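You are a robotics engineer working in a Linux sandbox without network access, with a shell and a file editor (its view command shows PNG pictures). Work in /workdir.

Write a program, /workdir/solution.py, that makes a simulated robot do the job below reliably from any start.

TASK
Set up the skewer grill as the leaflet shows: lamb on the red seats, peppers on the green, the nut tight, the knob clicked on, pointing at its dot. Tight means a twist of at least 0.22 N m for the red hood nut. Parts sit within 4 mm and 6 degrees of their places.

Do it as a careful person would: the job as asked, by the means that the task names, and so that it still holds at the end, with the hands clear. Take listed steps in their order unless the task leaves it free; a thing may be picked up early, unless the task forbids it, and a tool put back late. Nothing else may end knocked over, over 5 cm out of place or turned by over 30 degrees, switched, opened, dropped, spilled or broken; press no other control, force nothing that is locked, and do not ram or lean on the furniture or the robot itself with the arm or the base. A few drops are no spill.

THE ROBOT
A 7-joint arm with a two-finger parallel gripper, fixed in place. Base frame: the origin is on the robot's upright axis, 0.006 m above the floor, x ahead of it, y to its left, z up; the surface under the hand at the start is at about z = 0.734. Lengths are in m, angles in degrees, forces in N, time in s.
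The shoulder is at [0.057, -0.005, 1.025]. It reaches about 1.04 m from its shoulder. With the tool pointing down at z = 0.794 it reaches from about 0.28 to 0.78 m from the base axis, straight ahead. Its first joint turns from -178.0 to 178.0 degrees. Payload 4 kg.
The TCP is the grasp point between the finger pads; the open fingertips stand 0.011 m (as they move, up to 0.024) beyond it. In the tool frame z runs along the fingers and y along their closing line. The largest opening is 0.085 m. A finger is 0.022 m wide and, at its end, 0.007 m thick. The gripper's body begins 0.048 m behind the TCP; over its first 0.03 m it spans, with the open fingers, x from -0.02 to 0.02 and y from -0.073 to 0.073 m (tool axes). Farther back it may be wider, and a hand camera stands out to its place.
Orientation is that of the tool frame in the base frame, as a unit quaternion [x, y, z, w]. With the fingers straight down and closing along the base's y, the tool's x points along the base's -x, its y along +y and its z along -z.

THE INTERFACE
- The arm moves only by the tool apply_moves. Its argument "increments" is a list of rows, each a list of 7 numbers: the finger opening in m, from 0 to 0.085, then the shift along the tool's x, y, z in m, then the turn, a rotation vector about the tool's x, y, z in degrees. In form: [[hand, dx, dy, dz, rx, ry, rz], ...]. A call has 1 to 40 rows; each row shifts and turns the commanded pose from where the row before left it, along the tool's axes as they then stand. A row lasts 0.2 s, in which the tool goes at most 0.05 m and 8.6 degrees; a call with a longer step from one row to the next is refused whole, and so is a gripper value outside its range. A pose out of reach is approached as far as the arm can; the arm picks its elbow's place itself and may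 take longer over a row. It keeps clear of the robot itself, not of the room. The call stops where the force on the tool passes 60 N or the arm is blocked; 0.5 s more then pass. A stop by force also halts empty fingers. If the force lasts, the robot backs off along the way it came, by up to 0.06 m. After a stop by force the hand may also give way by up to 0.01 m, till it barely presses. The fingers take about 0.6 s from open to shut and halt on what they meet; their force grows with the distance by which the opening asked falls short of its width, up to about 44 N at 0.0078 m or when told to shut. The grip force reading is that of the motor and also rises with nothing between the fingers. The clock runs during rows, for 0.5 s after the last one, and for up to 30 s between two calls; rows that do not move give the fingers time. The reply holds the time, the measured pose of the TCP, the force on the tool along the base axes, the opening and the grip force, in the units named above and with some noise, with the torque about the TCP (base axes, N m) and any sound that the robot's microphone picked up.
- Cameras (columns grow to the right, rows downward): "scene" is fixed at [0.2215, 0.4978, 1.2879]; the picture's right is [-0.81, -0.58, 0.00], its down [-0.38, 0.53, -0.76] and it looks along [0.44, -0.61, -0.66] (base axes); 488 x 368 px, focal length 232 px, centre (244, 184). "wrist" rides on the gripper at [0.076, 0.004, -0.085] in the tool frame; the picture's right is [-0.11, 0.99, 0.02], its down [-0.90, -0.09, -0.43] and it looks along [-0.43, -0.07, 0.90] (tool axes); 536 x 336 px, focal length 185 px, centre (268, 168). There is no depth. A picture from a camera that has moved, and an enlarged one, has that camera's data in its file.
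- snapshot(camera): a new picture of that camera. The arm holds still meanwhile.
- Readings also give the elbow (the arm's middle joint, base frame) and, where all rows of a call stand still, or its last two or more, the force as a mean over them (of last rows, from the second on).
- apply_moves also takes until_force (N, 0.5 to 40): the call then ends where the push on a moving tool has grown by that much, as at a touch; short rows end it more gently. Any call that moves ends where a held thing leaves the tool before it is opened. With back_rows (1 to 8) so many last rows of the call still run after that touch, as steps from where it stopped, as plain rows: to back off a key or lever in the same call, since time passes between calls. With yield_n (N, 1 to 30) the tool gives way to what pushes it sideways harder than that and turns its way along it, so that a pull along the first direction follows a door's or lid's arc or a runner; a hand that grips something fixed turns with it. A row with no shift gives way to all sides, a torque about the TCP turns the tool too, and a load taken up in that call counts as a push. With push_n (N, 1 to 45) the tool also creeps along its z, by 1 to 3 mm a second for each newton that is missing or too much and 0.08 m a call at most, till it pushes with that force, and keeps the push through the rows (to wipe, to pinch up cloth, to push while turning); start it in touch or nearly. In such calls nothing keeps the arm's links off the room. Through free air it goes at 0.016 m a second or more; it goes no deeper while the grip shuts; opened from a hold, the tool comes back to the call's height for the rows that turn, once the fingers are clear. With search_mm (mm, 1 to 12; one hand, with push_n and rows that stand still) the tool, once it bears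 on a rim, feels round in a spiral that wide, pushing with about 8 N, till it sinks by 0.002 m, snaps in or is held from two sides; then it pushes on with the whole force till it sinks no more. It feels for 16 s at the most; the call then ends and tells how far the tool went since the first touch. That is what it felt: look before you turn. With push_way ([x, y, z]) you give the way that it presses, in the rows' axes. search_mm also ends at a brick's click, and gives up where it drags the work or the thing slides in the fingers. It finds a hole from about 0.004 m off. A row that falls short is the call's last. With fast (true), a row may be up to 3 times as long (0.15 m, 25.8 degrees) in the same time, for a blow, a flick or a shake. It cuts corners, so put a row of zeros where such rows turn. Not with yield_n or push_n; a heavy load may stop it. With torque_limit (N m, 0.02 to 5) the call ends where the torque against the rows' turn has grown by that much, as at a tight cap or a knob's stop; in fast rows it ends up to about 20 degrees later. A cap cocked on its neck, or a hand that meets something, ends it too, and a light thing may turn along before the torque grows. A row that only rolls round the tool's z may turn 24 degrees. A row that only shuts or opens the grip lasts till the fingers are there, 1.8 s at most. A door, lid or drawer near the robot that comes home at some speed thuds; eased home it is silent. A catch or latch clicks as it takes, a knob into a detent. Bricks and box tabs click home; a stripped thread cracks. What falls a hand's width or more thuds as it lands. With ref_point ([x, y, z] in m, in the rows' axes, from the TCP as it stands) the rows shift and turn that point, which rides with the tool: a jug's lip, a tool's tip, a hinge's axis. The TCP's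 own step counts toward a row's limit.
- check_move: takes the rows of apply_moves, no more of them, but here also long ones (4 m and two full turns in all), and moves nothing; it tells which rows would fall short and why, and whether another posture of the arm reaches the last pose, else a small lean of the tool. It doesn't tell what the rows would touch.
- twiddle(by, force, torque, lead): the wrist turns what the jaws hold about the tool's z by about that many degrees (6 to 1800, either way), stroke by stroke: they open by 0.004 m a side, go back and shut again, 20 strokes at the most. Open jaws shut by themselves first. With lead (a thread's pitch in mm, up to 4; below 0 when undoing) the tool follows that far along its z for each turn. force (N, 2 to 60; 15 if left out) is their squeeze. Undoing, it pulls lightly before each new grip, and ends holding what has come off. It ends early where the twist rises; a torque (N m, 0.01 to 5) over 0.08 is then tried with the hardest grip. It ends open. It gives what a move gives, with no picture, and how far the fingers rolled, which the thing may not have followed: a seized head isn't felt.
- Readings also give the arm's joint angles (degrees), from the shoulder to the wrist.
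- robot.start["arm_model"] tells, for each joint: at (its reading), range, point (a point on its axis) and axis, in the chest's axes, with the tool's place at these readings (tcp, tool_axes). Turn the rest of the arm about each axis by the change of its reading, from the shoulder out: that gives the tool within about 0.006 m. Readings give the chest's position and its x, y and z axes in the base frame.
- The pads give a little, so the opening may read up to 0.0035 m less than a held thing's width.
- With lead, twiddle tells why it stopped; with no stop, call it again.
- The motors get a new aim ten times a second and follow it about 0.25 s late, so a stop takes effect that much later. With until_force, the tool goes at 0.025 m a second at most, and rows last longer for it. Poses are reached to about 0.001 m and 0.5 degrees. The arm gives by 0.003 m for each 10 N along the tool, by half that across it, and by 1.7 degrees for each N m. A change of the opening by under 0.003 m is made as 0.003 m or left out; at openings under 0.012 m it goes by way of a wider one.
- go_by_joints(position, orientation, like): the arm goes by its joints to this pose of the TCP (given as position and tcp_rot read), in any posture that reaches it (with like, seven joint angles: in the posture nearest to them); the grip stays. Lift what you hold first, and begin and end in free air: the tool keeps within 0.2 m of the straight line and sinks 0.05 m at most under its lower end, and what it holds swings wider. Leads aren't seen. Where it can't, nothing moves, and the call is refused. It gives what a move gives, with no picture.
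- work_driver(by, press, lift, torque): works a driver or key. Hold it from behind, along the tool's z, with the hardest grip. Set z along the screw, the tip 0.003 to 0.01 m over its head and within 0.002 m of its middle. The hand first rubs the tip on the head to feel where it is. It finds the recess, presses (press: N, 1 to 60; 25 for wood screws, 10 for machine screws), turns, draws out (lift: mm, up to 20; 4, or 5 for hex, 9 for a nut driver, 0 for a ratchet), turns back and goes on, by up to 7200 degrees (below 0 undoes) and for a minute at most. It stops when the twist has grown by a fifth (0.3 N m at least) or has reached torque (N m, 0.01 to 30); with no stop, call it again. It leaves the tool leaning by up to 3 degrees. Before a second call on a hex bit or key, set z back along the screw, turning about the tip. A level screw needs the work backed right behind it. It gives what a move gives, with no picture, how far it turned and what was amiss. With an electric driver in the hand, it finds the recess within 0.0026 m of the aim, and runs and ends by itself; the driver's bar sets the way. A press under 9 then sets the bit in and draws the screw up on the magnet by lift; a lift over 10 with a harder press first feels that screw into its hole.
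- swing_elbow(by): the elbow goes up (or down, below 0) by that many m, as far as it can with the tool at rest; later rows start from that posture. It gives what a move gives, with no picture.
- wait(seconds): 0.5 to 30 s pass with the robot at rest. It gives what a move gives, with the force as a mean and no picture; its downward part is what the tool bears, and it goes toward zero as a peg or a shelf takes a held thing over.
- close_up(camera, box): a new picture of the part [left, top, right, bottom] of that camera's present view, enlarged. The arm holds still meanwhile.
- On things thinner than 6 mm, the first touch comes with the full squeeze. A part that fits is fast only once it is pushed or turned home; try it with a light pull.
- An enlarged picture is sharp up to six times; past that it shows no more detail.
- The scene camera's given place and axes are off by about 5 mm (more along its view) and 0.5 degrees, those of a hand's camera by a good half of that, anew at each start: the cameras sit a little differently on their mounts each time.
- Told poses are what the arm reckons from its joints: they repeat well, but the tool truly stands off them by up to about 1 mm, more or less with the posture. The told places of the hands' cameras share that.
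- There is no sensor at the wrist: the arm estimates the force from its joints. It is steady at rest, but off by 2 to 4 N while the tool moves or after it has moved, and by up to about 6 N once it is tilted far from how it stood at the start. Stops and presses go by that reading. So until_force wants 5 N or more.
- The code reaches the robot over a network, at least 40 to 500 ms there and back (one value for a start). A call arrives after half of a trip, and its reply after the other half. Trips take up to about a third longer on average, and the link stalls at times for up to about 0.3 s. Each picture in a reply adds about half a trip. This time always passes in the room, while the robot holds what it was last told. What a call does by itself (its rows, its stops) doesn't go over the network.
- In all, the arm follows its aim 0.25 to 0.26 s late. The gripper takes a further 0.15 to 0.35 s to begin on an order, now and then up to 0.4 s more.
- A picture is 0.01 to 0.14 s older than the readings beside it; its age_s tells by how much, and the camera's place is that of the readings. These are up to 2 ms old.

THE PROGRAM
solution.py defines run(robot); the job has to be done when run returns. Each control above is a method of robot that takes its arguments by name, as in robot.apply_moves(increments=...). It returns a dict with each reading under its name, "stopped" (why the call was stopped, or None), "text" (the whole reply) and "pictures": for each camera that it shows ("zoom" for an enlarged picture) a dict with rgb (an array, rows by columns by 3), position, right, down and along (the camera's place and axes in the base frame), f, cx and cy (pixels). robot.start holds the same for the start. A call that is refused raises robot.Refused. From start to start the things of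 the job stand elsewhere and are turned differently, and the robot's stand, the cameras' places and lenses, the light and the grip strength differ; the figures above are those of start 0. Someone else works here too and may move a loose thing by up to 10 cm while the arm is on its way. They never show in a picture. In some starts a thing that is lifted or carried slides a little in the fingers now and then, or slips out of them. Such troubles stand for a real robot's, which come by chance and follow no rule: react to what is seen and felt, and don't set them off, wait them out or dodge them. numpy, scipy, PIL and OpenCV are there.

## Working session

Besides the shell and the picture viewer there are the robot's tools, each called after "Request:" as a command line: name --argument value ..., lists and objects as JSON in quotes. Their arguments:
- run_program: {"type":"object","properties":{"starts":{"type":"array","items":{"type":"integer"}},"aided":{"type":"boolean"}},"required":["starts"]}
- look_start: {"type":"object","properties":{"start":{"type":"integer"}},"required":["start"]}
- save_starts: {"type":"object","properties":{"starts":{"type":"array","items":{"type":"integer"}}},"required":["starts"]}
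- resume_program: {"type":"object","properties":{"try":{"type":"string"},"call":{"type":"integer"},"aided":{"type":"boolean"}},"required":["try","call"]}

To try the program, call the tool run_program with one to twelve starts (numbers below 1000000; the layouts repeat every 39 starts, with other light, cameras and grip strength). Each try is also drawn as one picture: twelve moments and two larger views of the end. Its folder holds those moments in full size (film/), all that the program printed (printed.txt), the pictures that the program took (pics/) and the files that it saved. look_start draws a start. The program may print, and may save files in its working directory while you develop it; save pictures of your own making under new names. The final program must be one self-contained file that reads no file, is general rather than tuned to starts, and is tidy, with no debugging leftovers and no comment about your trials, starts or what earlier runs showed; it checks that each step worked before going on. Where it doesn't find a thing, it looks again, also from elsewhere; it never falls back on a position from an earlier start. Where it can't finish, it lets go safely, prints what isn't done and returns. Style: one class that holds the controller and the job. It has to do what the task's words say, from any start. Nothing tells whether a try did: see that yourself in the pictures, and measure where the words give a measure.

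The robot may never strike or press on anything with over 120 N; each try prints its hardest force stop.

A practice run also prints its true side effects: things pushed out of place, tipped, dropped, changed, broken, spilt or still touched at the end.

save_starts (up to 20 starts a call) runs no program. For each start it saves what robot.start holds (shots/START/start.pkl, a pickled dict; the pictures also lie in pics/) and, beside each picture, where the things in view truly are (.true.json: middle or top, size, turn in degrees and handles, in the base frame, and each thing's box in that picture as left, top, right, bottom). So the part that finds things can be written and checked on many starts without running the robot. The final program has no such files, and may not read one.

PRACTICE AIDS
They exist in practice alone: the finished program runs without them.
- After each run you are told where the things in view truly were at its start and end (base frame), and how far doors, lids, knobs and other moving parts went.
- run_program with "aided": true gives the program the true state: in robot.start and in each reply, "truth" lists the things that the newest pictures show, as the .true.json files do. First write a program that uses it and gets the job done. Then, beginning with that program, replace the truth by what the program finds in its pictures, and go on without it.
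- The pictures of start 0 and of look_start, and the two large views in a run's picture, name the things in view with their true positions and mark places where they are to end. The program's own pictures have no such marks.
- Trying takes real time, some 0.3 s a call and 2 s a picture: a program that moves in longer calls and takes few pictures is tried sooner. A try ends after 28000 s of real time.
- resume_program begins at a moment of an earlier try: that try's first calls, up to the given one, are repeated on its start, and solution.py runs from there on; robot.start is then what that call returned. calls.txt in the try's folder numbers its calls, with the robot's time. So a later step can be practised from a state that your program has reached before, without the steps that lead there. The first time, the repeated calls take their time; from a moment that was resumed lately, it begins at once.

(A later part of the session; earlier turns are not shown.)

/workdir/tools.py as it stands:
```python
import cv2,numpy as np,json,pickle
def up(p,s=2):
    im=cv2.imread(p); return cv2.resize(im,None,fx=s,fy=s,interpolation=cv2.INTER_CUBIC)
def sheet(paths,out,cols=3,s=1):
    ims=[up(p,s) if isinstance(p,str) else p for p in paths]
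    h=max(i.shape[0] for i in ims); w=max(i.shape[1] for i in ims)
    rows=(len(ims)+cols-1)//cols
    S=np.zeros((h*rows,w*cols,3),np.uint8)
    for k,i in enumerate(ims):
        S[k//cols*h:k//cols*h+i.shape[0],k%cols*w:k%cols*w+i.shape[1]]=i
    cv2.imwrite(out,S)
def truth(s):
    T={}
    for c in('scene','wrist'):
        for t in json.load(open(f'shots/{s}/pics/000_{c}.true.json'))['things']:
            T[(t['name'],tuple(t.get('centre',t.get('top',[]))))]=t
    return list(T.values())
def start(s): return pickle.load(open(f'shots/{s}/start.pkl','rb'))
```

```bash
cd /workdir; python3 -c "
from tools import *
from scipy.spatial.transform import Rotation as R
np.set_printoptions(precision=3,suppress=True,linewidth=200)
for s in range(0,40,2):
    d=start(s); w=d['pictures']['wrist']; c=d['pictures']['scene']; M=R.from_quat(d['tcp_rot']).as_matrix()
    print(s,np.array(d['position']),M[:,2],'W',M.T@(np.array(w['position'])-d['position']),M.T@w['along'],w['f'],w['rgb'].shape[:2],'S',np.array(c['position']),c['f'],d['chest position'][2])
print(d['pictures']['wrist'].keys())
"
```

```text
0 [0.521 0.037 1.029] [ 0.  0. -1.] W [ 0.076  0.003 -0.085] [-0.428 -0.067  0.901] 184.8 (336, 536) S [0.222 0.498 1.288] 231.6 1.0248
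2 [0.452 0.068 1.042] [-0.004  0.002 -1.   ] W [ 0.08  -0.002 -0.086] [-0.366  0.034  0.93 ] 175.0 (336, 536) S [ 0.05  -0.648  1.46 ] 216.6 1.0249
4 [ 0.428 -0.169  1.064] [ 0.  0. -1.] W [ 0.08   0.006 -0.085] [-0.494 -0.009  0.869] 187.8 (336, 536) S [0.222 0.498 1.461] 206.0 1.0248
6 [0.117 0.445 1.004] [ 0.  0. -1.] W [ 0.078  0.005 -0.084] [-0.466 -0.016  0.885] 192.2 (336, 536) S [ 0.222 -0.647  1.456] 197.6 1.0247
8 [0.368 0.245 1.019] [ 0.  0. -1.] W [ 0.081 -0.004 -0.086] [-0.39  -0.037  0.92 ] 158.9 (336, 536) S [ 0.401 -0.648  1.462] 223.1 1.0248
10 [0.46  0.01  1.032] [ 0.  0. -1.] W [ 0.082 -0.006 -0.084] [-0.408  0.057  0.911] 192.3 (336, 536) S [0.222 0.5   1.282] 163.5 1.0247
12 [0.449 0.046 1.079] [ 0.  0. -1.] W [ 0.078  0.003 -0.08 ] [-0.414 -0.015  0.91 ] 182.5 (336, 536) S [ 0.399 -0.647  1.458] 185.6 1.0249
14 [0.439 0.137 1.068] [ 0.  0. -1.] W [ 0.077 -0.003 -0.085] [-0.468 -0.043  0.882] 184.6 (336, 536) S [0.4   0.499 1.447] 201.8 1.0247
16 [ 0.351 -0.336  1.017] [ 0.  0. -1.] W [ 0.082  0.004 -0.082] [-0.498  0.013  0.867] 178.1 (336, 536) S [ 0.401 -0.498  1.457] 234.3 1.0247
18 [0.364 0.346 1.03 ] [ 0.  0. -1.] W [ 0.079 -0.005 -0.08 ] [-0.454 -0.002  0.891] 161.6 (336, 536) S [ 0.222 -0.498  1.295] 204.1 1.0247
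20 [ 0.445 -0.117  1.087] [ 0.  0. -1.] W [ 0.077 -0.006 -0.085] [-0.37   0.003  0.929] 159.4 (336, 536) S [0.4   0.498 1.459] 176.9 1.0247
22 [0.34  0.376 1.021] [ 0.  0. -1.] W [ 0.078 -0.003 -0.085] [-0.386  0.022  0.922] 184.1 (336, 536) S [ 0.052 -0.498  1.46 ] 234.7 1.0251
24 [0.361 0.27  1.006] [ 0.002  0.004 -1.   ] W [ 0.076 -0.002 -0.085] [-0.467 -0.027  0.884] 159.5 (336, 536) S [ 0.051 -0.647  1.445] 210.0 1.0249
26 [0.262 0.347 1.097] [ 0.  0. -1.] W [ 0.079  0.002 -0.082] [-0.505 -0.051  0.862] 163.9 (336, 536) S [ 0.222 -0.498  1.288] 226.0 1.0249
28 [ 0.455 -0.074  1.05 ] [ 0.  0. -1.] W [ 0.085  0.002 -0.085] [-0.367 -0.044  0.929] 187.1 (336, 536) S [ 0.401 -0.647  1.288] 220.6 1.0246
30 [0.202 0.318 1.097] [ 0.  0. -1.] W [ 0.082 -0.005 -0.084] [-0.415 -0.037  0.909] 177.0 (336, 536) S [ 0.401 -0.498  1.45 ] 209.2 1.0249
32 [ 0.45  -0.151  1.067] [ 0.  0. -1.] W [ 0.076 -0.004 -0.086] [-0.463 -0.007  0.886] 186.1 (336, 536) S [0.052 0.498 1.447] 205.4 1.0247
34 [0.464 0.283 1.019] [ 0.     0.002 -1.   ] W [ 0.077  0.005 -0.085] [-0.495 -0.026  0.868] 162.1 (336, 536) S [ 0.402 -0.498  1.302] 194.6 1.0249
36 [0.446 0.11  1.07 ] [ 0.    -0.002 -1.   ] W [ 0.077  0.002 -0.083] [-0.393 -0.019  0.919] 191.9 (336, 536) S [ 0.052 -0.648  1.452] 188.1 1.0248
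38 [0.165 0.429 1.079] [ 0.  0. -1.] W [ 0.076  0.005 -0.085] [-0.392  0.011  0.92 ] 170.7 (336, 536) S [0.399 0.649 1.457] 200.5 1.0248
dict_keys(['position', 'right', 'down', 'along', 'f', 'cx', 'cy', 'age_s', 'rgb'])
```

Request:
look_start --start 20

```text
time_s: 0.0
position: [0.4448, -0.1165, 1.0874]
tcp_rot: [0.0, 1.0, 0.0, 0.0]
force: [0.0, 0.0, 0.0]
torque: [0.0, 0.0, 0.0]
finger_gap: 0.0851
finger_force: 0.2
joint angles: [-2.6, 12.3, 18.6, 85.3, -3.9, 83.0, -158.8]
elbow: [0.1511, -0.01, 1.435]
chest position: [0.0, 0.0001, 1.0247]
chest axes: [[1.0, 0.0005, 0.0], [-0.0005, 1.0, 0.0], [0.0, 0.0, 1.0]]
pictures: runs/003_start20/pics/000_scene.png, runs/003_start20/pics/000_wrist.png
```

```bash
cd /workdir; cat >> tools.py <<'E'
def proj(c,P):
    d=np.array(P,float)-np.array(c['position']); z=d@np.array(c['along'])
    return np.stack([c['cx']+c['f']*(d@np.array(c['right']))/z,c['cy']+c['f']*(d@np.array(c['down']))/z],-1)
E
python3 -c "
from tools import *
ims=[]
for s in range(13,39):
    d=start(s); c=d['pictures']['scene']; T=truth(s)
    p=proj(c,[t['centre'] for t in T]); m=(p.min(0)+p.max(0))/2; w=max(np.ptp(p[:,0])+40,(np.ptp(p[:,1])+50)*4/3)
    k=400/w
    M=np.array([[k,0,200-k*m[0]],[0,k,150-k*m[1]]])
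    im=cv2.warpAffine(c['rgb'][...,::-1],M,(400,300),flags=cv2.INTER_CUBIC); cv2.putText(im,str(s),(5,20),0,.7,(0,255,255),2); ims.append(im)
sheet(ims[:16],'v/a.png',4);sheet(ims[16:],'v/b.png',4)
"
```

```text
(no output)
```

View /workdir/v/a.png

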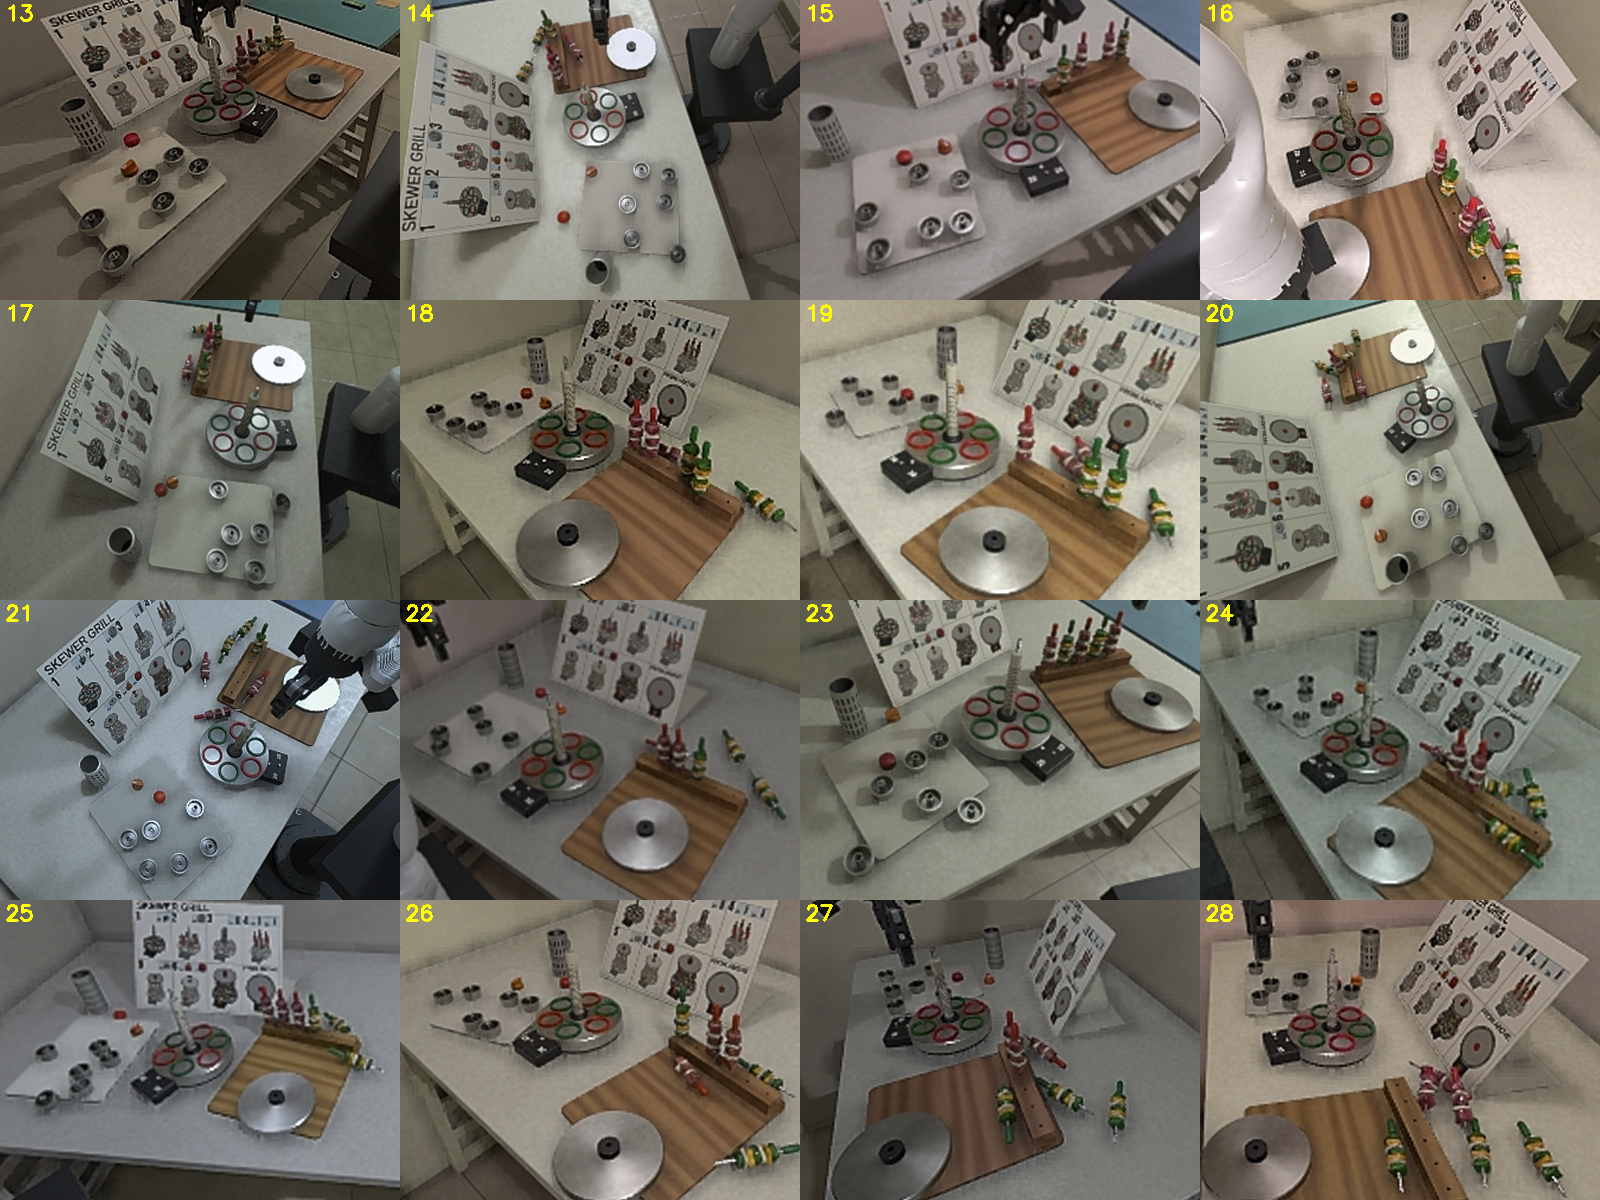

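```bash
cd /workdir; cat > base.py <<'E'
import numpy as np, cv2, time, pickle
from scipy.spatial.transform import Rotation as Rot
DOWN=np.diag([-1.,1.,-1.])
def rz(a): return Rot.from_euler('z',a,degrees=True).as_matrix()
def ry(a): return Rot.from_euler('y',a,degrees=True).as_matrix()
def rx(a): return Rot.from_euler('x',a,degrees=True).as_matrix()
class B:
    def __init__(s,robot):
        s.r=robot; s.take(robot.start); s.hand=0.085
        w=robot.start['pictures'].get('wrist') or robot.snapshot(camera='wrist')['pictures']['wrist']
        s.cp=s.R.T@(np.array(w['position'])-s.p); s.cR=s.R.T@np.array([w['right'],w['down'],w['along']]).T; s.f=w['f']
    def take(s,o):
        s.o=o; s.p=np.array(o['position']); s.R=Rot.from_quat(o['tcp_rot']).as_matrix(); return o
    def rows(s,p0,R0,p,R,hand,step=.045,ang=8):
        rv=Rot.from_matrix(R0.T@R).as_rotvec(degrees=True)
        n=int(max(1,np.ceil(np.linalg.norm(p-p0)/step),np.ceil(np.linalg.norm(rv)/ang)))
        out=[]
        for i in range(n):
            Ri=R0@Rot.from_rotvec(rv*i/n,degrees=True).as_matrix()
            out.append([hand,*(Ri.T@(p-p0)/n),*(rv/n)])
        return [[float(x) for x in r] for r in out]
    def go(s,p,R=None,hand=None,step=.045,**k):
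        if hand is not None: s.hand=hand
        R=s.R if R is None else R
        return s.take(s.r.apply_moves(increments=s.rows(s.p,s.R,np.array(p,float),R,s.hand,step),**k))
    def px(s,P):
        d=s.cR.T@(s.R.T@(np.array(P)-s.p)-s.cp); return np.array([268,168])+s.f*d[:2]/d[2],d[2]
    def zoom(s,P,w):
        u,z=s.px(P); h=w/2*s.f/z
        b=[u[0]-h,u[1]-h*.627,u[0]+h,u[1]+h*.627]
        b=[int(np.clip(x,0,m)) for x,m in zip(b,(536,336,536,336))]
        o=s.r.close_up(camera='wrist',box=b); z=o['pictures']['zoom']; print('zoom',b,z['rgb'].shape,z['f'],z['cx'],z['cy'],list(o['pictures'])); return o
    def aim(s,P,R,dist,pix=(268,120)):
        d=s.cR@np.array([(pix[0]-268)/s.f,(pix[1]-168)/s.f,1]); d/=np.linalg.norm(d)
        return np.array(P)-R@(s.cp+d*dist)
E
cat base.py > solution.py; cat >> solution.py <<'E'
def run(robot):
    b=B(robot); print([x for x in dir(robot) if x[0]!='_'])
    t=time.time()
    o=b.go([.5,0.04,1.12]); print(o['text'],list(o),list(o['pictures']),time.time()-t)
    R=DOWN@ry(-25)
    print(R[:,2])
    R=ry(-25)@DOWN
    o=b.go([.66,-0.02,1.06],R); print(o['text'])
    o=robot.snapshot(camera='wrist');print(o['text'],time.time()-t)
    for bx in ([100,20,270,126],[266,20,436,126],[100,110,270,216],[266,110,436,216],[100,100,200,200]):
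        o=robot.close_up(camera='wrist',box=bx); z=o['pictures']['zoom']; print(o['text'],z['rgb'].shape,z['f'],z['cx'],z['cy'],time.time()-t)
    b.go([.4,0.1,1.12],DOWN)
    for bx in ([120,70,260,190],[125,90,205,150],[180,75,260,135],[145,125,225,185],[195,110,275,170],[215,160,295,235],[160,180,240,240],[160,240,240,300],[80,165,160,225],[295,145,375,205],[245,105,325,165]):
        o=robot.close_up(camera='scene',box=bx); z=o['pictures']['zoom']; print(z['rgb'].shape,z['f'],z['cx'],z['cy'],time.time()-t)
E
```

```text
(no output)
```

Request:
run_program --starts '[0]' --aided true

```text
start 0: the program ran to its end; ended at 8 s after 20 calls; force stops 0; side effects: none; picture: runs/004_start0/film.png
truly, at the start (base frame, m): skewer grill middle [0.521, 0.03, 0.852], turned -107.0 degrees; drip cup middle [0.497, 0.352, 0.759], turned 123.0 degrees; drip cup middle [0.457, 0.277, 0.756], turned -84.0 degrees; drip cup middle [0.51, 0.171, 0.759], turned 109.0 degrees; drip cup middle [0.638, 0.31, 0.759], turned -11.0 degrees; drip cup middle [0.572, 0.265, 0.759], turned -74.0 degrees; drip cup middle [0.571, 0.164, 0.759], turned 69.0 degrees; lamb skewer middle [0.622, -0.175, 0.822], turned -106.0 degrees; pepper skewer middle [0.584, -0.312, 0.822], turned -133.0 degrees; lamb skewer middle [0.589, -0.209, 0.822], turned -110.0 degrees; pepper skewer middle [0.499, -0.303, 0.762], turned 7.0 degrees; lamb skewer middle [0.655, -0.293, 0.75], turned 20.0 degrees; pepper skewer middle [0.682, -0.395, 0.751], turned -77.0 degrees; heater guard middle [0.809, 0.316, 0.801], turned -164.0 degrees; grill hood middle [0.362, -0.246, 0.76], turned 12.0 degrees; red hood nut middle [0.764, 0.164, 0.745], turned 103.0 degrees
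truly, at the end (base frame, m): skewer grill middle [0.521, 0.03, 0.852], turned -107.0 degrees; drip cup middle [0.497, 0.352, 0.759], turned 123.0 degrees; drip cup middle [0.457, 0.277, 0.756], turned -84.0 degrees; drip cup middle [0.51, 0.171, 0.759], turned 109.0 degrees; drip cup middle [0.638, 0.31, 0.759], turned -11.0 degrees; drip cup middle [0.572, 0.265, 0.759], turned -74.0 degrees; drip cup middle [0.571, 0.164, 0.759], turned 69.0 degrees; lamb skewer middle [0.622, -0.175, 0.822], turned -106.0 degrees; pepper skewer middle [0.584, -0.312, 0.822], turned -133.0 degrees; lamb skewer middle [0.589, -0.209, 0.822], turned -110.0 degrees; pepper skewer middle [0.499, -0.303, 0.762], turned 7.0 degrees; lamb skewer middle [0.655, -0.293, 0.75], turned 20.0 degrees; pepper skewer middle [0.682, -0.395, 0.751], turned -77.0 degrees; heater guard middle [0.809, 0.316, 0.801], turned -164.0 degrees; grill hood middle [0.362, -0.246, 0.76], turned 12.0 degrees; red hood nut middle [0.764, 0.164, 0.745], turned 103.0 degrees
['Refused', 'start']
time_s: 1.3
position: [0.4995, 0.0401, 1.12]
tcp_rot: [-0.001, 1.0, 0.0, 0.001]
force: [1.5, -1.2, -0.6]
torque: [0.05, 0.21, -0.09]
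finger_gap: 0.0853
finger_force: 0.0
joint angles: [-32.7, 31.0, -70.0, 70.4, 29.2, 96.8, 149.7]
elbow: [0.233, -0.1231, 1.388]
joints allow a turn about the tool's z of: [350.0, -40.0]
chest position: [0.0, -0.0001, 1.0248]
chest axes: [[1.0, 0.0, 0.0], [0.0, 1.0, 0.0], [0.0, 0.0, 1.0]] ['stopped', 'text', 'time_s', 'position', 'tcp_rot', 'force', 'torque', 'finger_gap', 'finger_force', 'joint angles', 'elbow', "joints allow a turn about the tool's z of", 'chest position', 'chest axes', 'truth', 'pictures'] [] 0.7365431785583496
[ 0.42261826  0.         -0.90630779]
time_s: 3.1
position: [0.6595, -0.0204, 1.0594]
tcp_rot: [0.0, 0.976, 0.0, 0.217]
force: [2.5, -1.2, -0.1]
torque: [0.16, 0.07, -0.08]
finger_gap: 0.0853
finger_force: 0.1
joint angles: [-38.7, 37.4, -66.9, 79.0, 46.2, 63.1, 150.4]
elbow: [0.25, -0.164, 1.3622]
joints allow a turn about the tool's z of: [360.0, -30.0]
chest position: [0.0, -0.0001, 1.0248]
chest axes: [[1.0, 0.0, 0.0], [0.0, 1.0, 0.0], [0.0, 0.0, 1.0]]
taken 2.0773768424987793
3.15 times; it has an f, cx and cy of its own (336, 536, 3) 582.7 529.7 467.5 2.37777042388916
3.15 times; it has an f, cx and cy of its own (336, 536, 3) 582.7 6.3 467.5 2.705284833908081
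3.15 times; it has an f, cx and cy of its own (336, 536, 3) 582.7 529.7 183.8 3.003754138946533
3.15 times; it has an f, cx and cy of its own (336, 536, 3) 582.7 6.3 183.8 3.3035881519317627
3.36 times; it has an f, cx and cy of its own (336, 536, 3) 620.9 664.5 228.5 3.592442512512207
(368, 488, 3) 710.1 409.6 349.6 5.0160017013549805
(368, 488, 3) 1412.5 725.9 574.4 5.303189277648926
(368, 488, 3) 1412.5 390.4 665.9 5.5790486335754395
(368, 488, 3) 1412.5 603.9 360.9 5.86931300163269
(368, 488, 3) 1412.5 298.9 452.4 6.1685497760772705
(368, 488, 3) 1136.2 190.0 117.8 6.544890880584717
(368, 488, 3) 1412.5 512.4 25.4 6.836139678955078
(368, 488, 3) 1412.5 512.4 -340.6 7.1208815574646
(368, 488, 3) 1412.5 1000.4 116.9 7.412256956100464
(368, 488, 3) 1412.5 -311.1 238.9 7.711920261383057
(368, 488, 3) 1412.5 -6.1 482.9 8.012848854064941
```

```bash
cd /workdir; ls runs/004_start0 runs/004_start0/*/; cat runs/004_start0/calls.txt; python3 -c "
from tools import *
import glob
f=sorted(glob.glob('runs/004_start0/pics/*.png'));print(f)
sheet(f[2:8],'v/a.png',3,1);sheet(f[8:],'v/b.png',3,1)"
```

```text
runs/004_start0:
calls.txt
film
film.png
pics
printed.txt
solution.py

runs/004_start0/film/:
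00_0s.png
01_0s.png
02_0s.png
03_6s.png
04_6s.png
05_6s.png
06_6s.png
07_6s.png
08_6s.png
09_8s.png
10_8s.png
11_8s.png

runs/004_start0/pics/:
000_scene.json
000_scene.png
000_wrist.json
000_wrist.png
003_wrist.json
003_wrist.png
004_zoom.json
004_zoom.png
005_zoom.json
005_zoom.png
006_zoom.json
006_zoom.png
007_zoom.json
007_zoom.png
008_zoom.json
008_zoom.png
011_zoom.json
011_zoom.png
012_zoom.json
012_zoom.png
013_zoom.json
013_zoom.png
014_zoom.json
014_zoom.png
015_zoom.json
015_zoom.png
016_zoom.json
016_zoom.png
017_zoom.json
017_zoom.png
018_zoom.json
018_zoom.png
019_zoom.json
019_zoom.png
020_zoom.json
020_zoom.png
021_zoom.json
021_zoom.png
1 1.3 s apply_moves
2 3.1 s apply_moves
3 3.2 s snapshot
4 3.4 s close_up
5 3.6 s close_up
6 3.8 s close_up
7 4.0 s close_up
8 4.2 s close_up
9 6.2 s apply_moves
10 6.4 s close_up
11 6.6 s close_up
12 6.7 s close_up
13 6.9 s close_up
14 7.1 s close_up
15 7.3 s close_up
16 7.5 s close_up
17 7.7 s close_up
18 7.9 s close_up
19 8.1 s close_up
20 8.3 s close_up
['runs/004_start0/pics/000_scene.png', 'runs/004_start0/pics/000_wrist.png', 'runs/004_start0/pics/003_wrist.png', 'runs/004_start0/pics/004_zoom.png', 'runs/004_start0/pics/005_zoom.png', 'runs/004_start0/pics/006_zoom.png', 'runs/004_start0/pics/007_zoom.png', 'runs/004_start0/pics/008_zoom.png', 'runs/004_start0/pics/011_zoom.png', 'runs/004_start0/pics/012_zoom.png', 'runs/004_start0/pics/013_zoom.png', 'runs/004_start0/pics/014_zoom.png', 'runs/004_start0/pics/015_zoom.png', 'runs/004_start0/pics/016_zoom.png', 'runs/004_start0/pics/017_zoom.png', 'runs/004_start0/pics/018_zoom.png', 'runs/004_start0/pics/019_zoom.png', 'runs/004_start0/pics/020_zoom.png', 'runs/004_start0/pics/021_zoom.png']
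```

View /workdir/v/a.png

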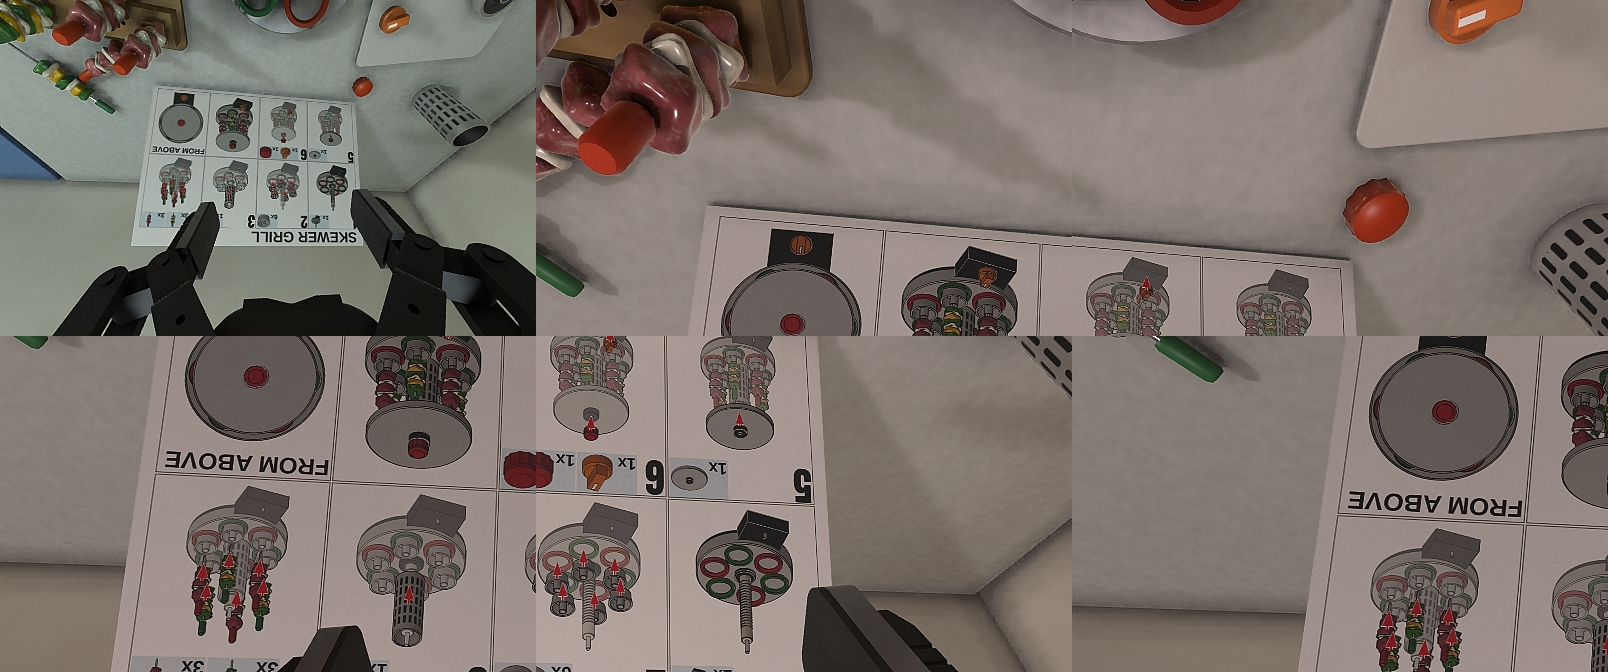

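View /workdir/v/b.png

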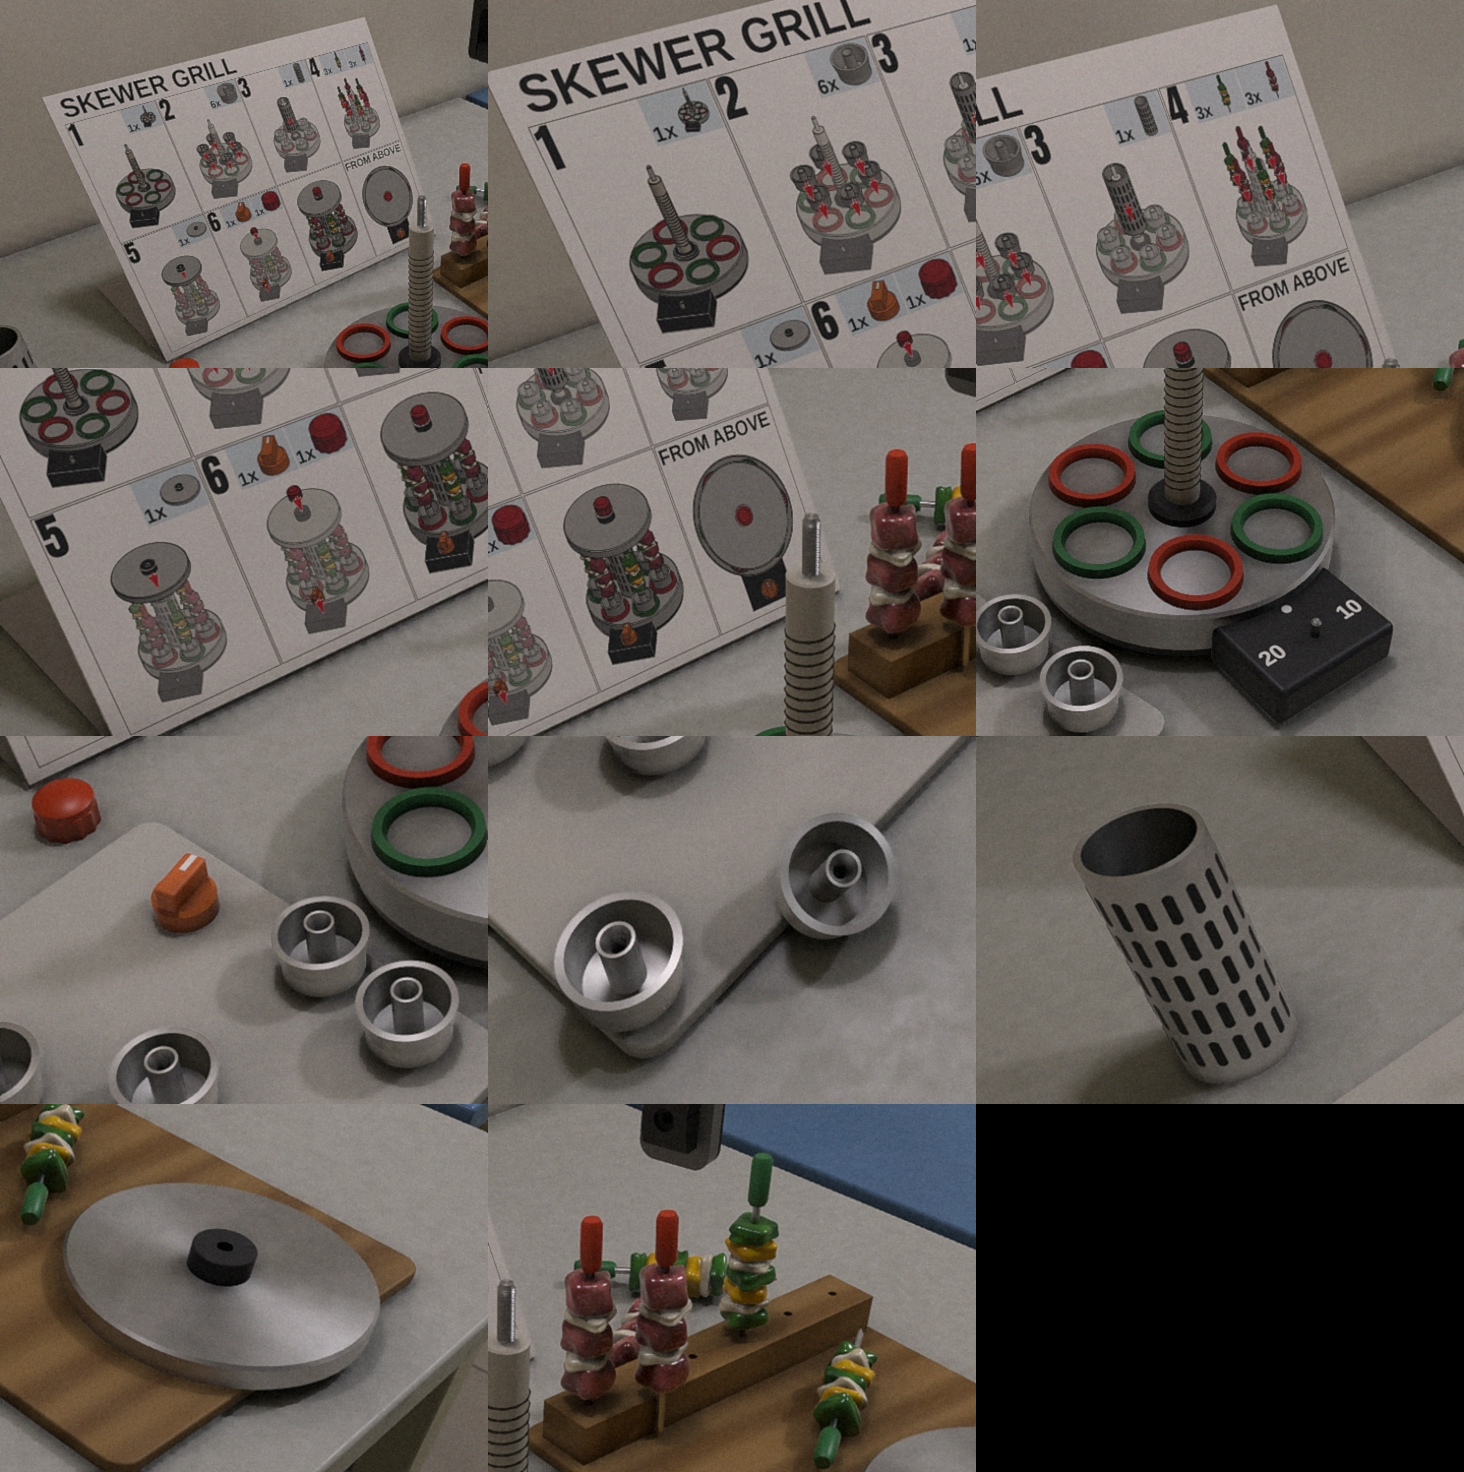

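View /workdir/runs/004_start0/film.png

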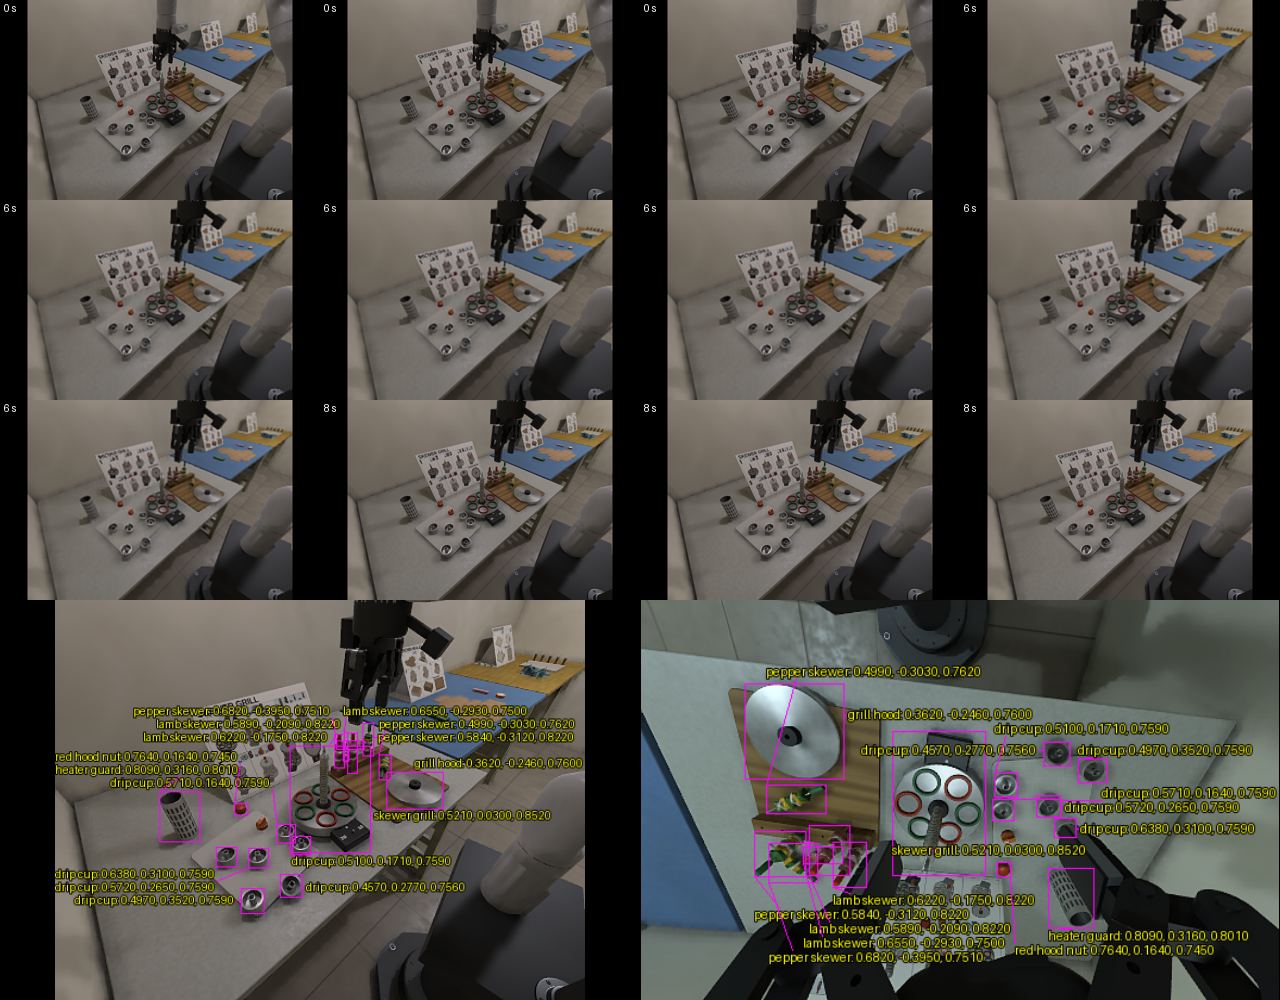

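```bash
cd /workdir; cat base.py > solution.py; cat >> solution.py <<'E'
def run(robot):
    b=B(robot); c=robot.start['pictures']['scene']
    def zs(P,w):
        d=np.array(P)-c['position']; z=d@c['along']; u=np.array([c['cx']+c['f']*d@c['right']/z,c['cy']+c['f']*d@c['down']/z]); h=w/2*c['f']/z
        return robot.close_up(camera='scene',box=[int(x) for x in(u[0]-h,max(0,u[1]-h*.754),u[0]+h,u[1]+h*.754)])
    P=np.array([.47,.15,1.10]); D=[]
    v=P+[0,0,.1]-c['position']; v/=np.linalg.norm(v)
    z=-np.array([0,0,1.]); z-=v*(z@v); z/=np.linalg.norm(z)
    R0=np.array([np.cross(v,z),v,z]).T
    for R,h in((R0,.085),(R0@rz(90),.085),(R0@rz(90),.05),(R0@rz(90),.028),(R0@rz(90),.012),(R0@rz(180),.012)):
        t=time.time();o=b.go(P,R,hand=h);o=b.go(P,R,hand=h);print(o['text'],time.time()-t)
        o=zs(P-R[:,2]*.09,.40); D.append((b.p,b.R,h,o['pictures']['zoom']))
        o=zs(P-R[:,2]*.02,.2); D.append((b.p,b.R,h,o['pictures']['zoom']))
        robot.snapshot(camera='wrist')
    pickle.dump(D,open('D.pkl','wb'))
    t=time.time()
    o=robot.check_move(increments=[[.05,0,0,.1,0,0,0],[.05,.9,0,0,0,0,0],[.05,0,0,0,0,0,170]]); print(o,time.time()-t)
    o=robot.check_move(increments=[[.05,0,0,.1,0,0,0]]); print(o,time.time()-t)
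    o=robot.check_move(increments=[[.05,0,0,0,0,0,170],[.05,0,0,0,0,0,170]]); print(o,time.time()-t)
    try: o=robot.close_up(camera='wrist',box=[100.3,50.2,180.9,90]); print(o['text'])
    except Exception as e: print(e)
    try: o=robot.close_up(camera='wrist',box=[0,0,536,336]); print(o['text'])
    except Exception as e: print(e)
E
```

```text
(no output)
```

Request:
run_program --starts '[0]' --aided true

```text
start 0: the program ran to its end; ended at 24 s after 35 calls; force stops 0; side effects: none; picture: runs/005_start0/film.png
truly, at the start (base frame, m): skewer grill middle [0.521, 0.03, 0.852], turned -107.0 degrees; drip cup middle [0.497, 0.352, 0.759], turned 123.0 degrees; drip cup middle [0.457, 0.277, 0.756], turned -84.0 degrees; drip cup middle [0.51, 0.171, 0.759], turned 109.0 degrees; drip cup middle [0.638, 0.31, 0.759], turned -11.0 degrees; drip cup middle [0.572, 0.265, 0.759], turned -74.0 degrees; drip cup middle [0.571, 0.164, 0.759], turned 69.0 degrees; lamb skewer middle [0.622, -0.175, 0.822], turned -106.0 degrees; pepper skewer middle [0.584, -0.312, 0.822], turned -133.0 degrees; lamb skewer middle [0.589, -0.209, 0.822], turned -110.0 degrees; pepper skewer middle [0.499, -0.303, 0.762], turned 7.0 degrees; lamb skewer middle [0.655, -0.293, 0.75], turned 20.0 degrees; pepper skewer middle [0.682, -0.395, 0.751], turned -77.0 degrees; heater guard middle [0.809, 0.316, 0.801], turned -164.0 degrees; grill hood middle [0.362, -0.246, 0.76], turned 12.0 degrees; red hood nut middle [0.764, 0.164, 0.745], turned 103.0 degrees
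truly, at the end (base frame, m): skewer grill middle [0.521, 0.03, 0.852], turned -107.0 degrees; drip cup middle [0.497, 0.352, 0.759], turned 123.0 degrees; drip cup middle [0.457, 0.277, 0.756], turned -84.0 degrees; drip cup middle [0.51, 0.171, 0.759], turned 109.0 degrees; drip cup middle [0.638, 0.31, 0.759], turned -11.0 degrees; drip cup middle [0.572, 0.265, 0.759], turned -74.0 degrees; drip cup middle [0.571, 0.164, 0.759], turned 69.0 degrees; lamb skewer middle [0.622, -0.175, 0.822], turned -106.0 degrees; pepper skewer middle [0.584, -0.312, 0.822], turned -133.0 degrees; lamb skewer middle [0.589, -0.209, 0.822], turned -110.0 degrees; pepper skewer middle [0.499, -0.303, 0.762], turned 7.0 degrees; lamb skewer middle [0.655, -0.293, 0.75], turned 20.0 degrees; pepper skewer middle [0.682, -0.395, 0.751], turned -77.0 degrees; heater guard middle [0.809, 0.316, 0.801], turned -164.0 degrees; grill hood middle [0.362, -0.246, 0.76], turned 12.0 degrees; red hood nut middle [0.764, 0.164, 0.745], turned 103.0 degrees
 111.0 degrees; another posture of the arm reaches the last pose)', 'truth': [{'name': 'skewer grill', 'centre': [0.521, 0.03, 0.852], 'size': [0.203, 0.257, 0.236], 'yaw': -107.0, 'tilt': 0, 'foot_top_z': [0.734, 0.97]}, {'name': 'drip cup', 'centre': [0.497, 0.352, 0.759], 'size': [0.048, 0.048, 0.032], 'yaw': 123.0, 'tilt': 0, 'foot_top_z': [0.743, 0.775]}, {'name': 'drip cup', 'centre': [0.457, 0.277, 0.756], 'size': [0.048, 0.048, 0.032], 'yaw': -84.0, 'tilt': 26, 'foot_top_z': [0.73, 0.783]}, {'name': 'drip cup', 'centre': [0.51, 0.171, 0.759], 'size': [0.048, 0.048, 0.032], 'yaw': 109.0, 'tilt': 0, 'foot_top_z': [0.743, 0.775]}, {'name': 'drip cup', 'centre': [0.638, 0.31, 0.759], 'size': [0.048, 0.048, 0.032], 'yaw': -11.0, 'tilt': 0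, 'foot_top_z': [0.743, 0.775]}, {'name': 'drip cup', 'centre': [0.572, 0.265, 0.759], 'size': [0.048, 0.048, 0.032], 'yaw': -74.0, 'tilt': 0, 'foot_top_z': [0.743, 0.775]}, {'name': 'drip cup', 'centre': [0.571, 0.164, 0.759], 'size': [0.048, 0.048, 0.032], 'yaw': 69.0, 'tilt': 0, 'foot_top_z': [0.743, 0.775]}, {'name': 'lamb skewer', 'centre': [0.622, -0.175, 0.822], 'size': [0.036, 0.036, 0.156], 'yaw': -106.0, 'tilt': 2, 'foot_top_z': [0.743, 0.9]}, {'name': 'pepper skewer', 'centre': [0.584, -0.312, 0.822], 'size': [0.036, 0.036, 0.156], 'yaw': -133.0, 'tilt': 2, 'foot_top_z': [0.743, 0.9]}, {'name': 'lamb skewer', 'centre': [0.589, -0.209, 0.822], 'size': [0.036, 0.036, 0.156], 'yaw': -110.0, 'tilt': 3, 'foot_top_z': [0.743, 0.901]}, {'name': 'pepper skewer', 'centre': [0.499, -0.303, 0.762], 'size': [0.036, 0.036, 0.156], 'yaw': 7.0, 'tilt': 94, 'foot_top_z': [0.734, 0.789]}, {'name': 'lamb skewer', 'centre': [0.655, -0.293, 0.75], 'size': [0.036, 0.036, 0.156], 'yaw': 20.0, 'tilt': 92, 'foot_top_z': [0.722, 0.778]}, {'name': 'pepper skewer', 'centre': [0.682, -0.395, 0.751], 'size': [0.036, 0.036, 0.156], 'yaw': -77.0, 'tilt': 94, 'foot_top_z': [0.724, 0.779]}, {'name': 'heater guard', 'centre': [0.809, 0.316, 0.801], 'size': [0.054, 0.054, 0.135], 'yaw': -164.0, 'tilt': 0, 'foot_top_z': [0.734, 0.869]}, {'name': 'grill hood', 'centre': [0.362, -0.246, 0.76], 'size': [0.183, 0.183, 0.031], 'yaw': 12.0, 'tilt': 0, 'foot_top_z': [0.744, 0.775]}, {'name': 'red hood nut', 'centre': [0.764, 0.164, 0.745], 'size': [0.035, 0.035, 0.023], 'yaw': 103.0, 'tilt': 0, 'foot_top_z': [0.734, 0.757]}], 'pictures': {}} 0.7681167125701904
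6.65 times; it has an f, cx and cy of its own
1.00 times; it has an f, cx and cy of its own
```

```bash
cd /workdir; cut -c1-600 runs/005_start0/printed.txt | grep -v "^chest pos\|^elbow\|^torque" | sed "s/'truth.*pictures/…/" | tail -42; python3 -c "
from tools import *
D=pickle.load(open('runs/005_start0/D.pkl','rb'));ims=[]
for k,(p,R,h,c) in enumerate(D):
    im=np.clip(255*(c['rgb'][...,::-1]/200.)**.6,0,255).astype(np.uint8).copy()
    ax=0 if k in(0,1,10,11) else 1
    st=.02 if k%2==0 else .01
    for a in np.arange(-.14,.141,st):
        for z in np.arange(-.3,.041,st):
            q=np.zeros(3);q[ax]=a;q[2]=z;u=proj(c,p+R@q)
            cv2.circle(im,(int(u[0]),int(u[1])),1 if abs(a)<1e-6 or abs(z)<1e-6 else 0,(0,0,255) if abs(a)<1e-6 or abs(z)<1e-6 else (0,255,255),-1)
    ims.append(im)
sheet([ims[i] for i in(0,2,10,1,3,5,7,9,11)],'v/a.png',3)
import glob
sheet(sorted(glob.glob('runs/005_start0/pics/*wrist.png'))[2:6],'v/b.png',2)
"
```

```text
chest axes: [[1.0, 0.0, 0.0], [0.0, 1.0, 0.0], [0.0, 0.0, 1.0]] 2.2040648460388184
time_s: 12.6
position: [0.4699, 0.1493, 1.1]
tcp_rot: [0.884, -0.457, -0.09, -0.047]
force: [0.2, -1.8, -0.4]
finger_gap: 0.0505
finger_force: 0.0
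joint angles: [3.3, 20.6, -13.8, 72.9, -6.1, 90.8, -71.0]
joints allow a turn about the tool's z of: [110.0, -300.0]
chest axes: [[1.0, 0.0, 0.0], [0.0, 1.0, 0.0], [0.0, 0.0, 1.0]] 1.2309978008270264
time_s: 15.3
position: [0.4692, 0.1502, 1.1]
tcp_rot: [0.884, -0.456, -0.09, -0.046]
force: [1.7, -2.0, 0.5]
finger_gap: 0.0284
finger_force: 0.1
joint angles: [3.4, 20.6, -13.8, 73.0, -6.1, 90.7, -71.1]
joints allow a turn about the tool's z of: [110.0, -300.0]
chest axes: [[1.0, 0.0, 0.0], [0.0, 1.0, 0.0], [0.0, 0.0, 1.0]] 1.2043020725250244
time_s: 18.1
position: [0.4705, 0.15, 1.1003]
tcp_rot: [0.886, -0.452, -0.09, -0.046]
force: [1.1, -1.7, -0.2]
finger_gap: 0.0125
finger_force: 0.1
joint angles: [3.4, 20.8, -13.9, 72.6, -6.0, 91.0, -70.6]
joints allow a turn about the tool's z of: [110.0, -300.0]
chest axes: [[1.0, 0.0, 0.0], [0.0, 1.0, 0.0], [0.0, 0.0, 1.0]] 1.2357409000396729
time_s: 22.5
position: [0.4708, 0.1494, 1.0991]
tcp_rot: [-0.304, 0.947, 0.098, -0.032]
force: [2.0, 0.3, -0.1]
finger_gap: 0.0125
finger_force: 0.1
joint angles: [13.4, 20.1, 1.8, 73.2, -11.3, 91.6, -155.9]
joints allow a turn about the tool's z of: [20.0, -360.0]
chest axes: [[1.0, 0.0, 0.0], [0.0, 1.0, 0.0], [0.0, 0.0, 1.0]] 2.122892141342163
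{'stopped': None, 'text': "would fall short: row 2, 3 (row 2: the arm would meet the robot's body; short by 0.498 m and 0.0 degrees; another posture of the arm reaches the last pose)", 'would fall short': "row 2, 3 (row 2: the arm would meet the robot's body; short by 0.498 m and 0.0 degrees; another posture of the arm reaches the last pose)", 'truth': [{'name': 'skewer grill', 'centre': [0.521, 0.03, 0.852], 'size': [0.203, 0.257, 0.236], 'yaw': -107.0, 'tilt': 0, 'foot_top_z': [0.734, 0.97]}, {'name': 'drip cup', 'centre': [0.497, 0.352, 0.759], 'size': [0.048, 0.048, 0.032], 'yaw': 123.0, '
{'stopped': None, 'text': 'every row is in reach', 'every row is in reach': '', 'truth': [{'name': 'skewer grill', 'centre': [0.521, 0.03, 0.852], 'size': [0.203, 0.257, 0.236], 'yaw': -107.0, 'tilt': 0, 'foot_top_z': [0.734, 0.97]}, {'name': 'drip cup', 'centre': [0.497, 0.352, 0.759], 'size': [0.048, 0.048, 0.032], 'yaw': 123.0, 'tilt': 0, 'foot_top_z': [0.743, 0.775]}, {'name': 'drip cup', 'centre': [0.457, 0.277, 0.756], 'size': [0.048, 0.048, 0.032], 'yaw': -84.0, 'tilt': 26, 'foot_top_z': [0.73, 0.783]}, {'name': 'drip cup', 'centre': [0.51, 0.171, 0.759], 'size': [0.048, 0.048, 0.032], 
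{'stopped': None, 'text': 'would fall short: row 1, 2 (row 1: joint 6, 7 at its end (1 is at the shoulder); short by 0.002 m and 111.0 degrees; another posture of the arm reaches the last pose)', 'would fall short': 'row 1, 2 (row 1: joint 6, 7 at its end (1 is at the shoulder); short by 0.002 m and 111.0 degrees; another posture of the arm reaches the last pose)', 'truth': [{'name': 'skewer grill', 'centre': [0.521, 0.03, 0.852], 'size': [0.203, 0.257, 0.236], 'yaw': -107.0, 'tilt': 0, 'foot_top_z': [0.734, 0.97]}, {'name': 'drip cup', 'centre': [0.497, 0.352, 0.759], 'size': [0.048, 0.048, 0
6.65 times; it has an f, cx and cy of its own
1.00 times; it has an f, cx and cy of its own
```

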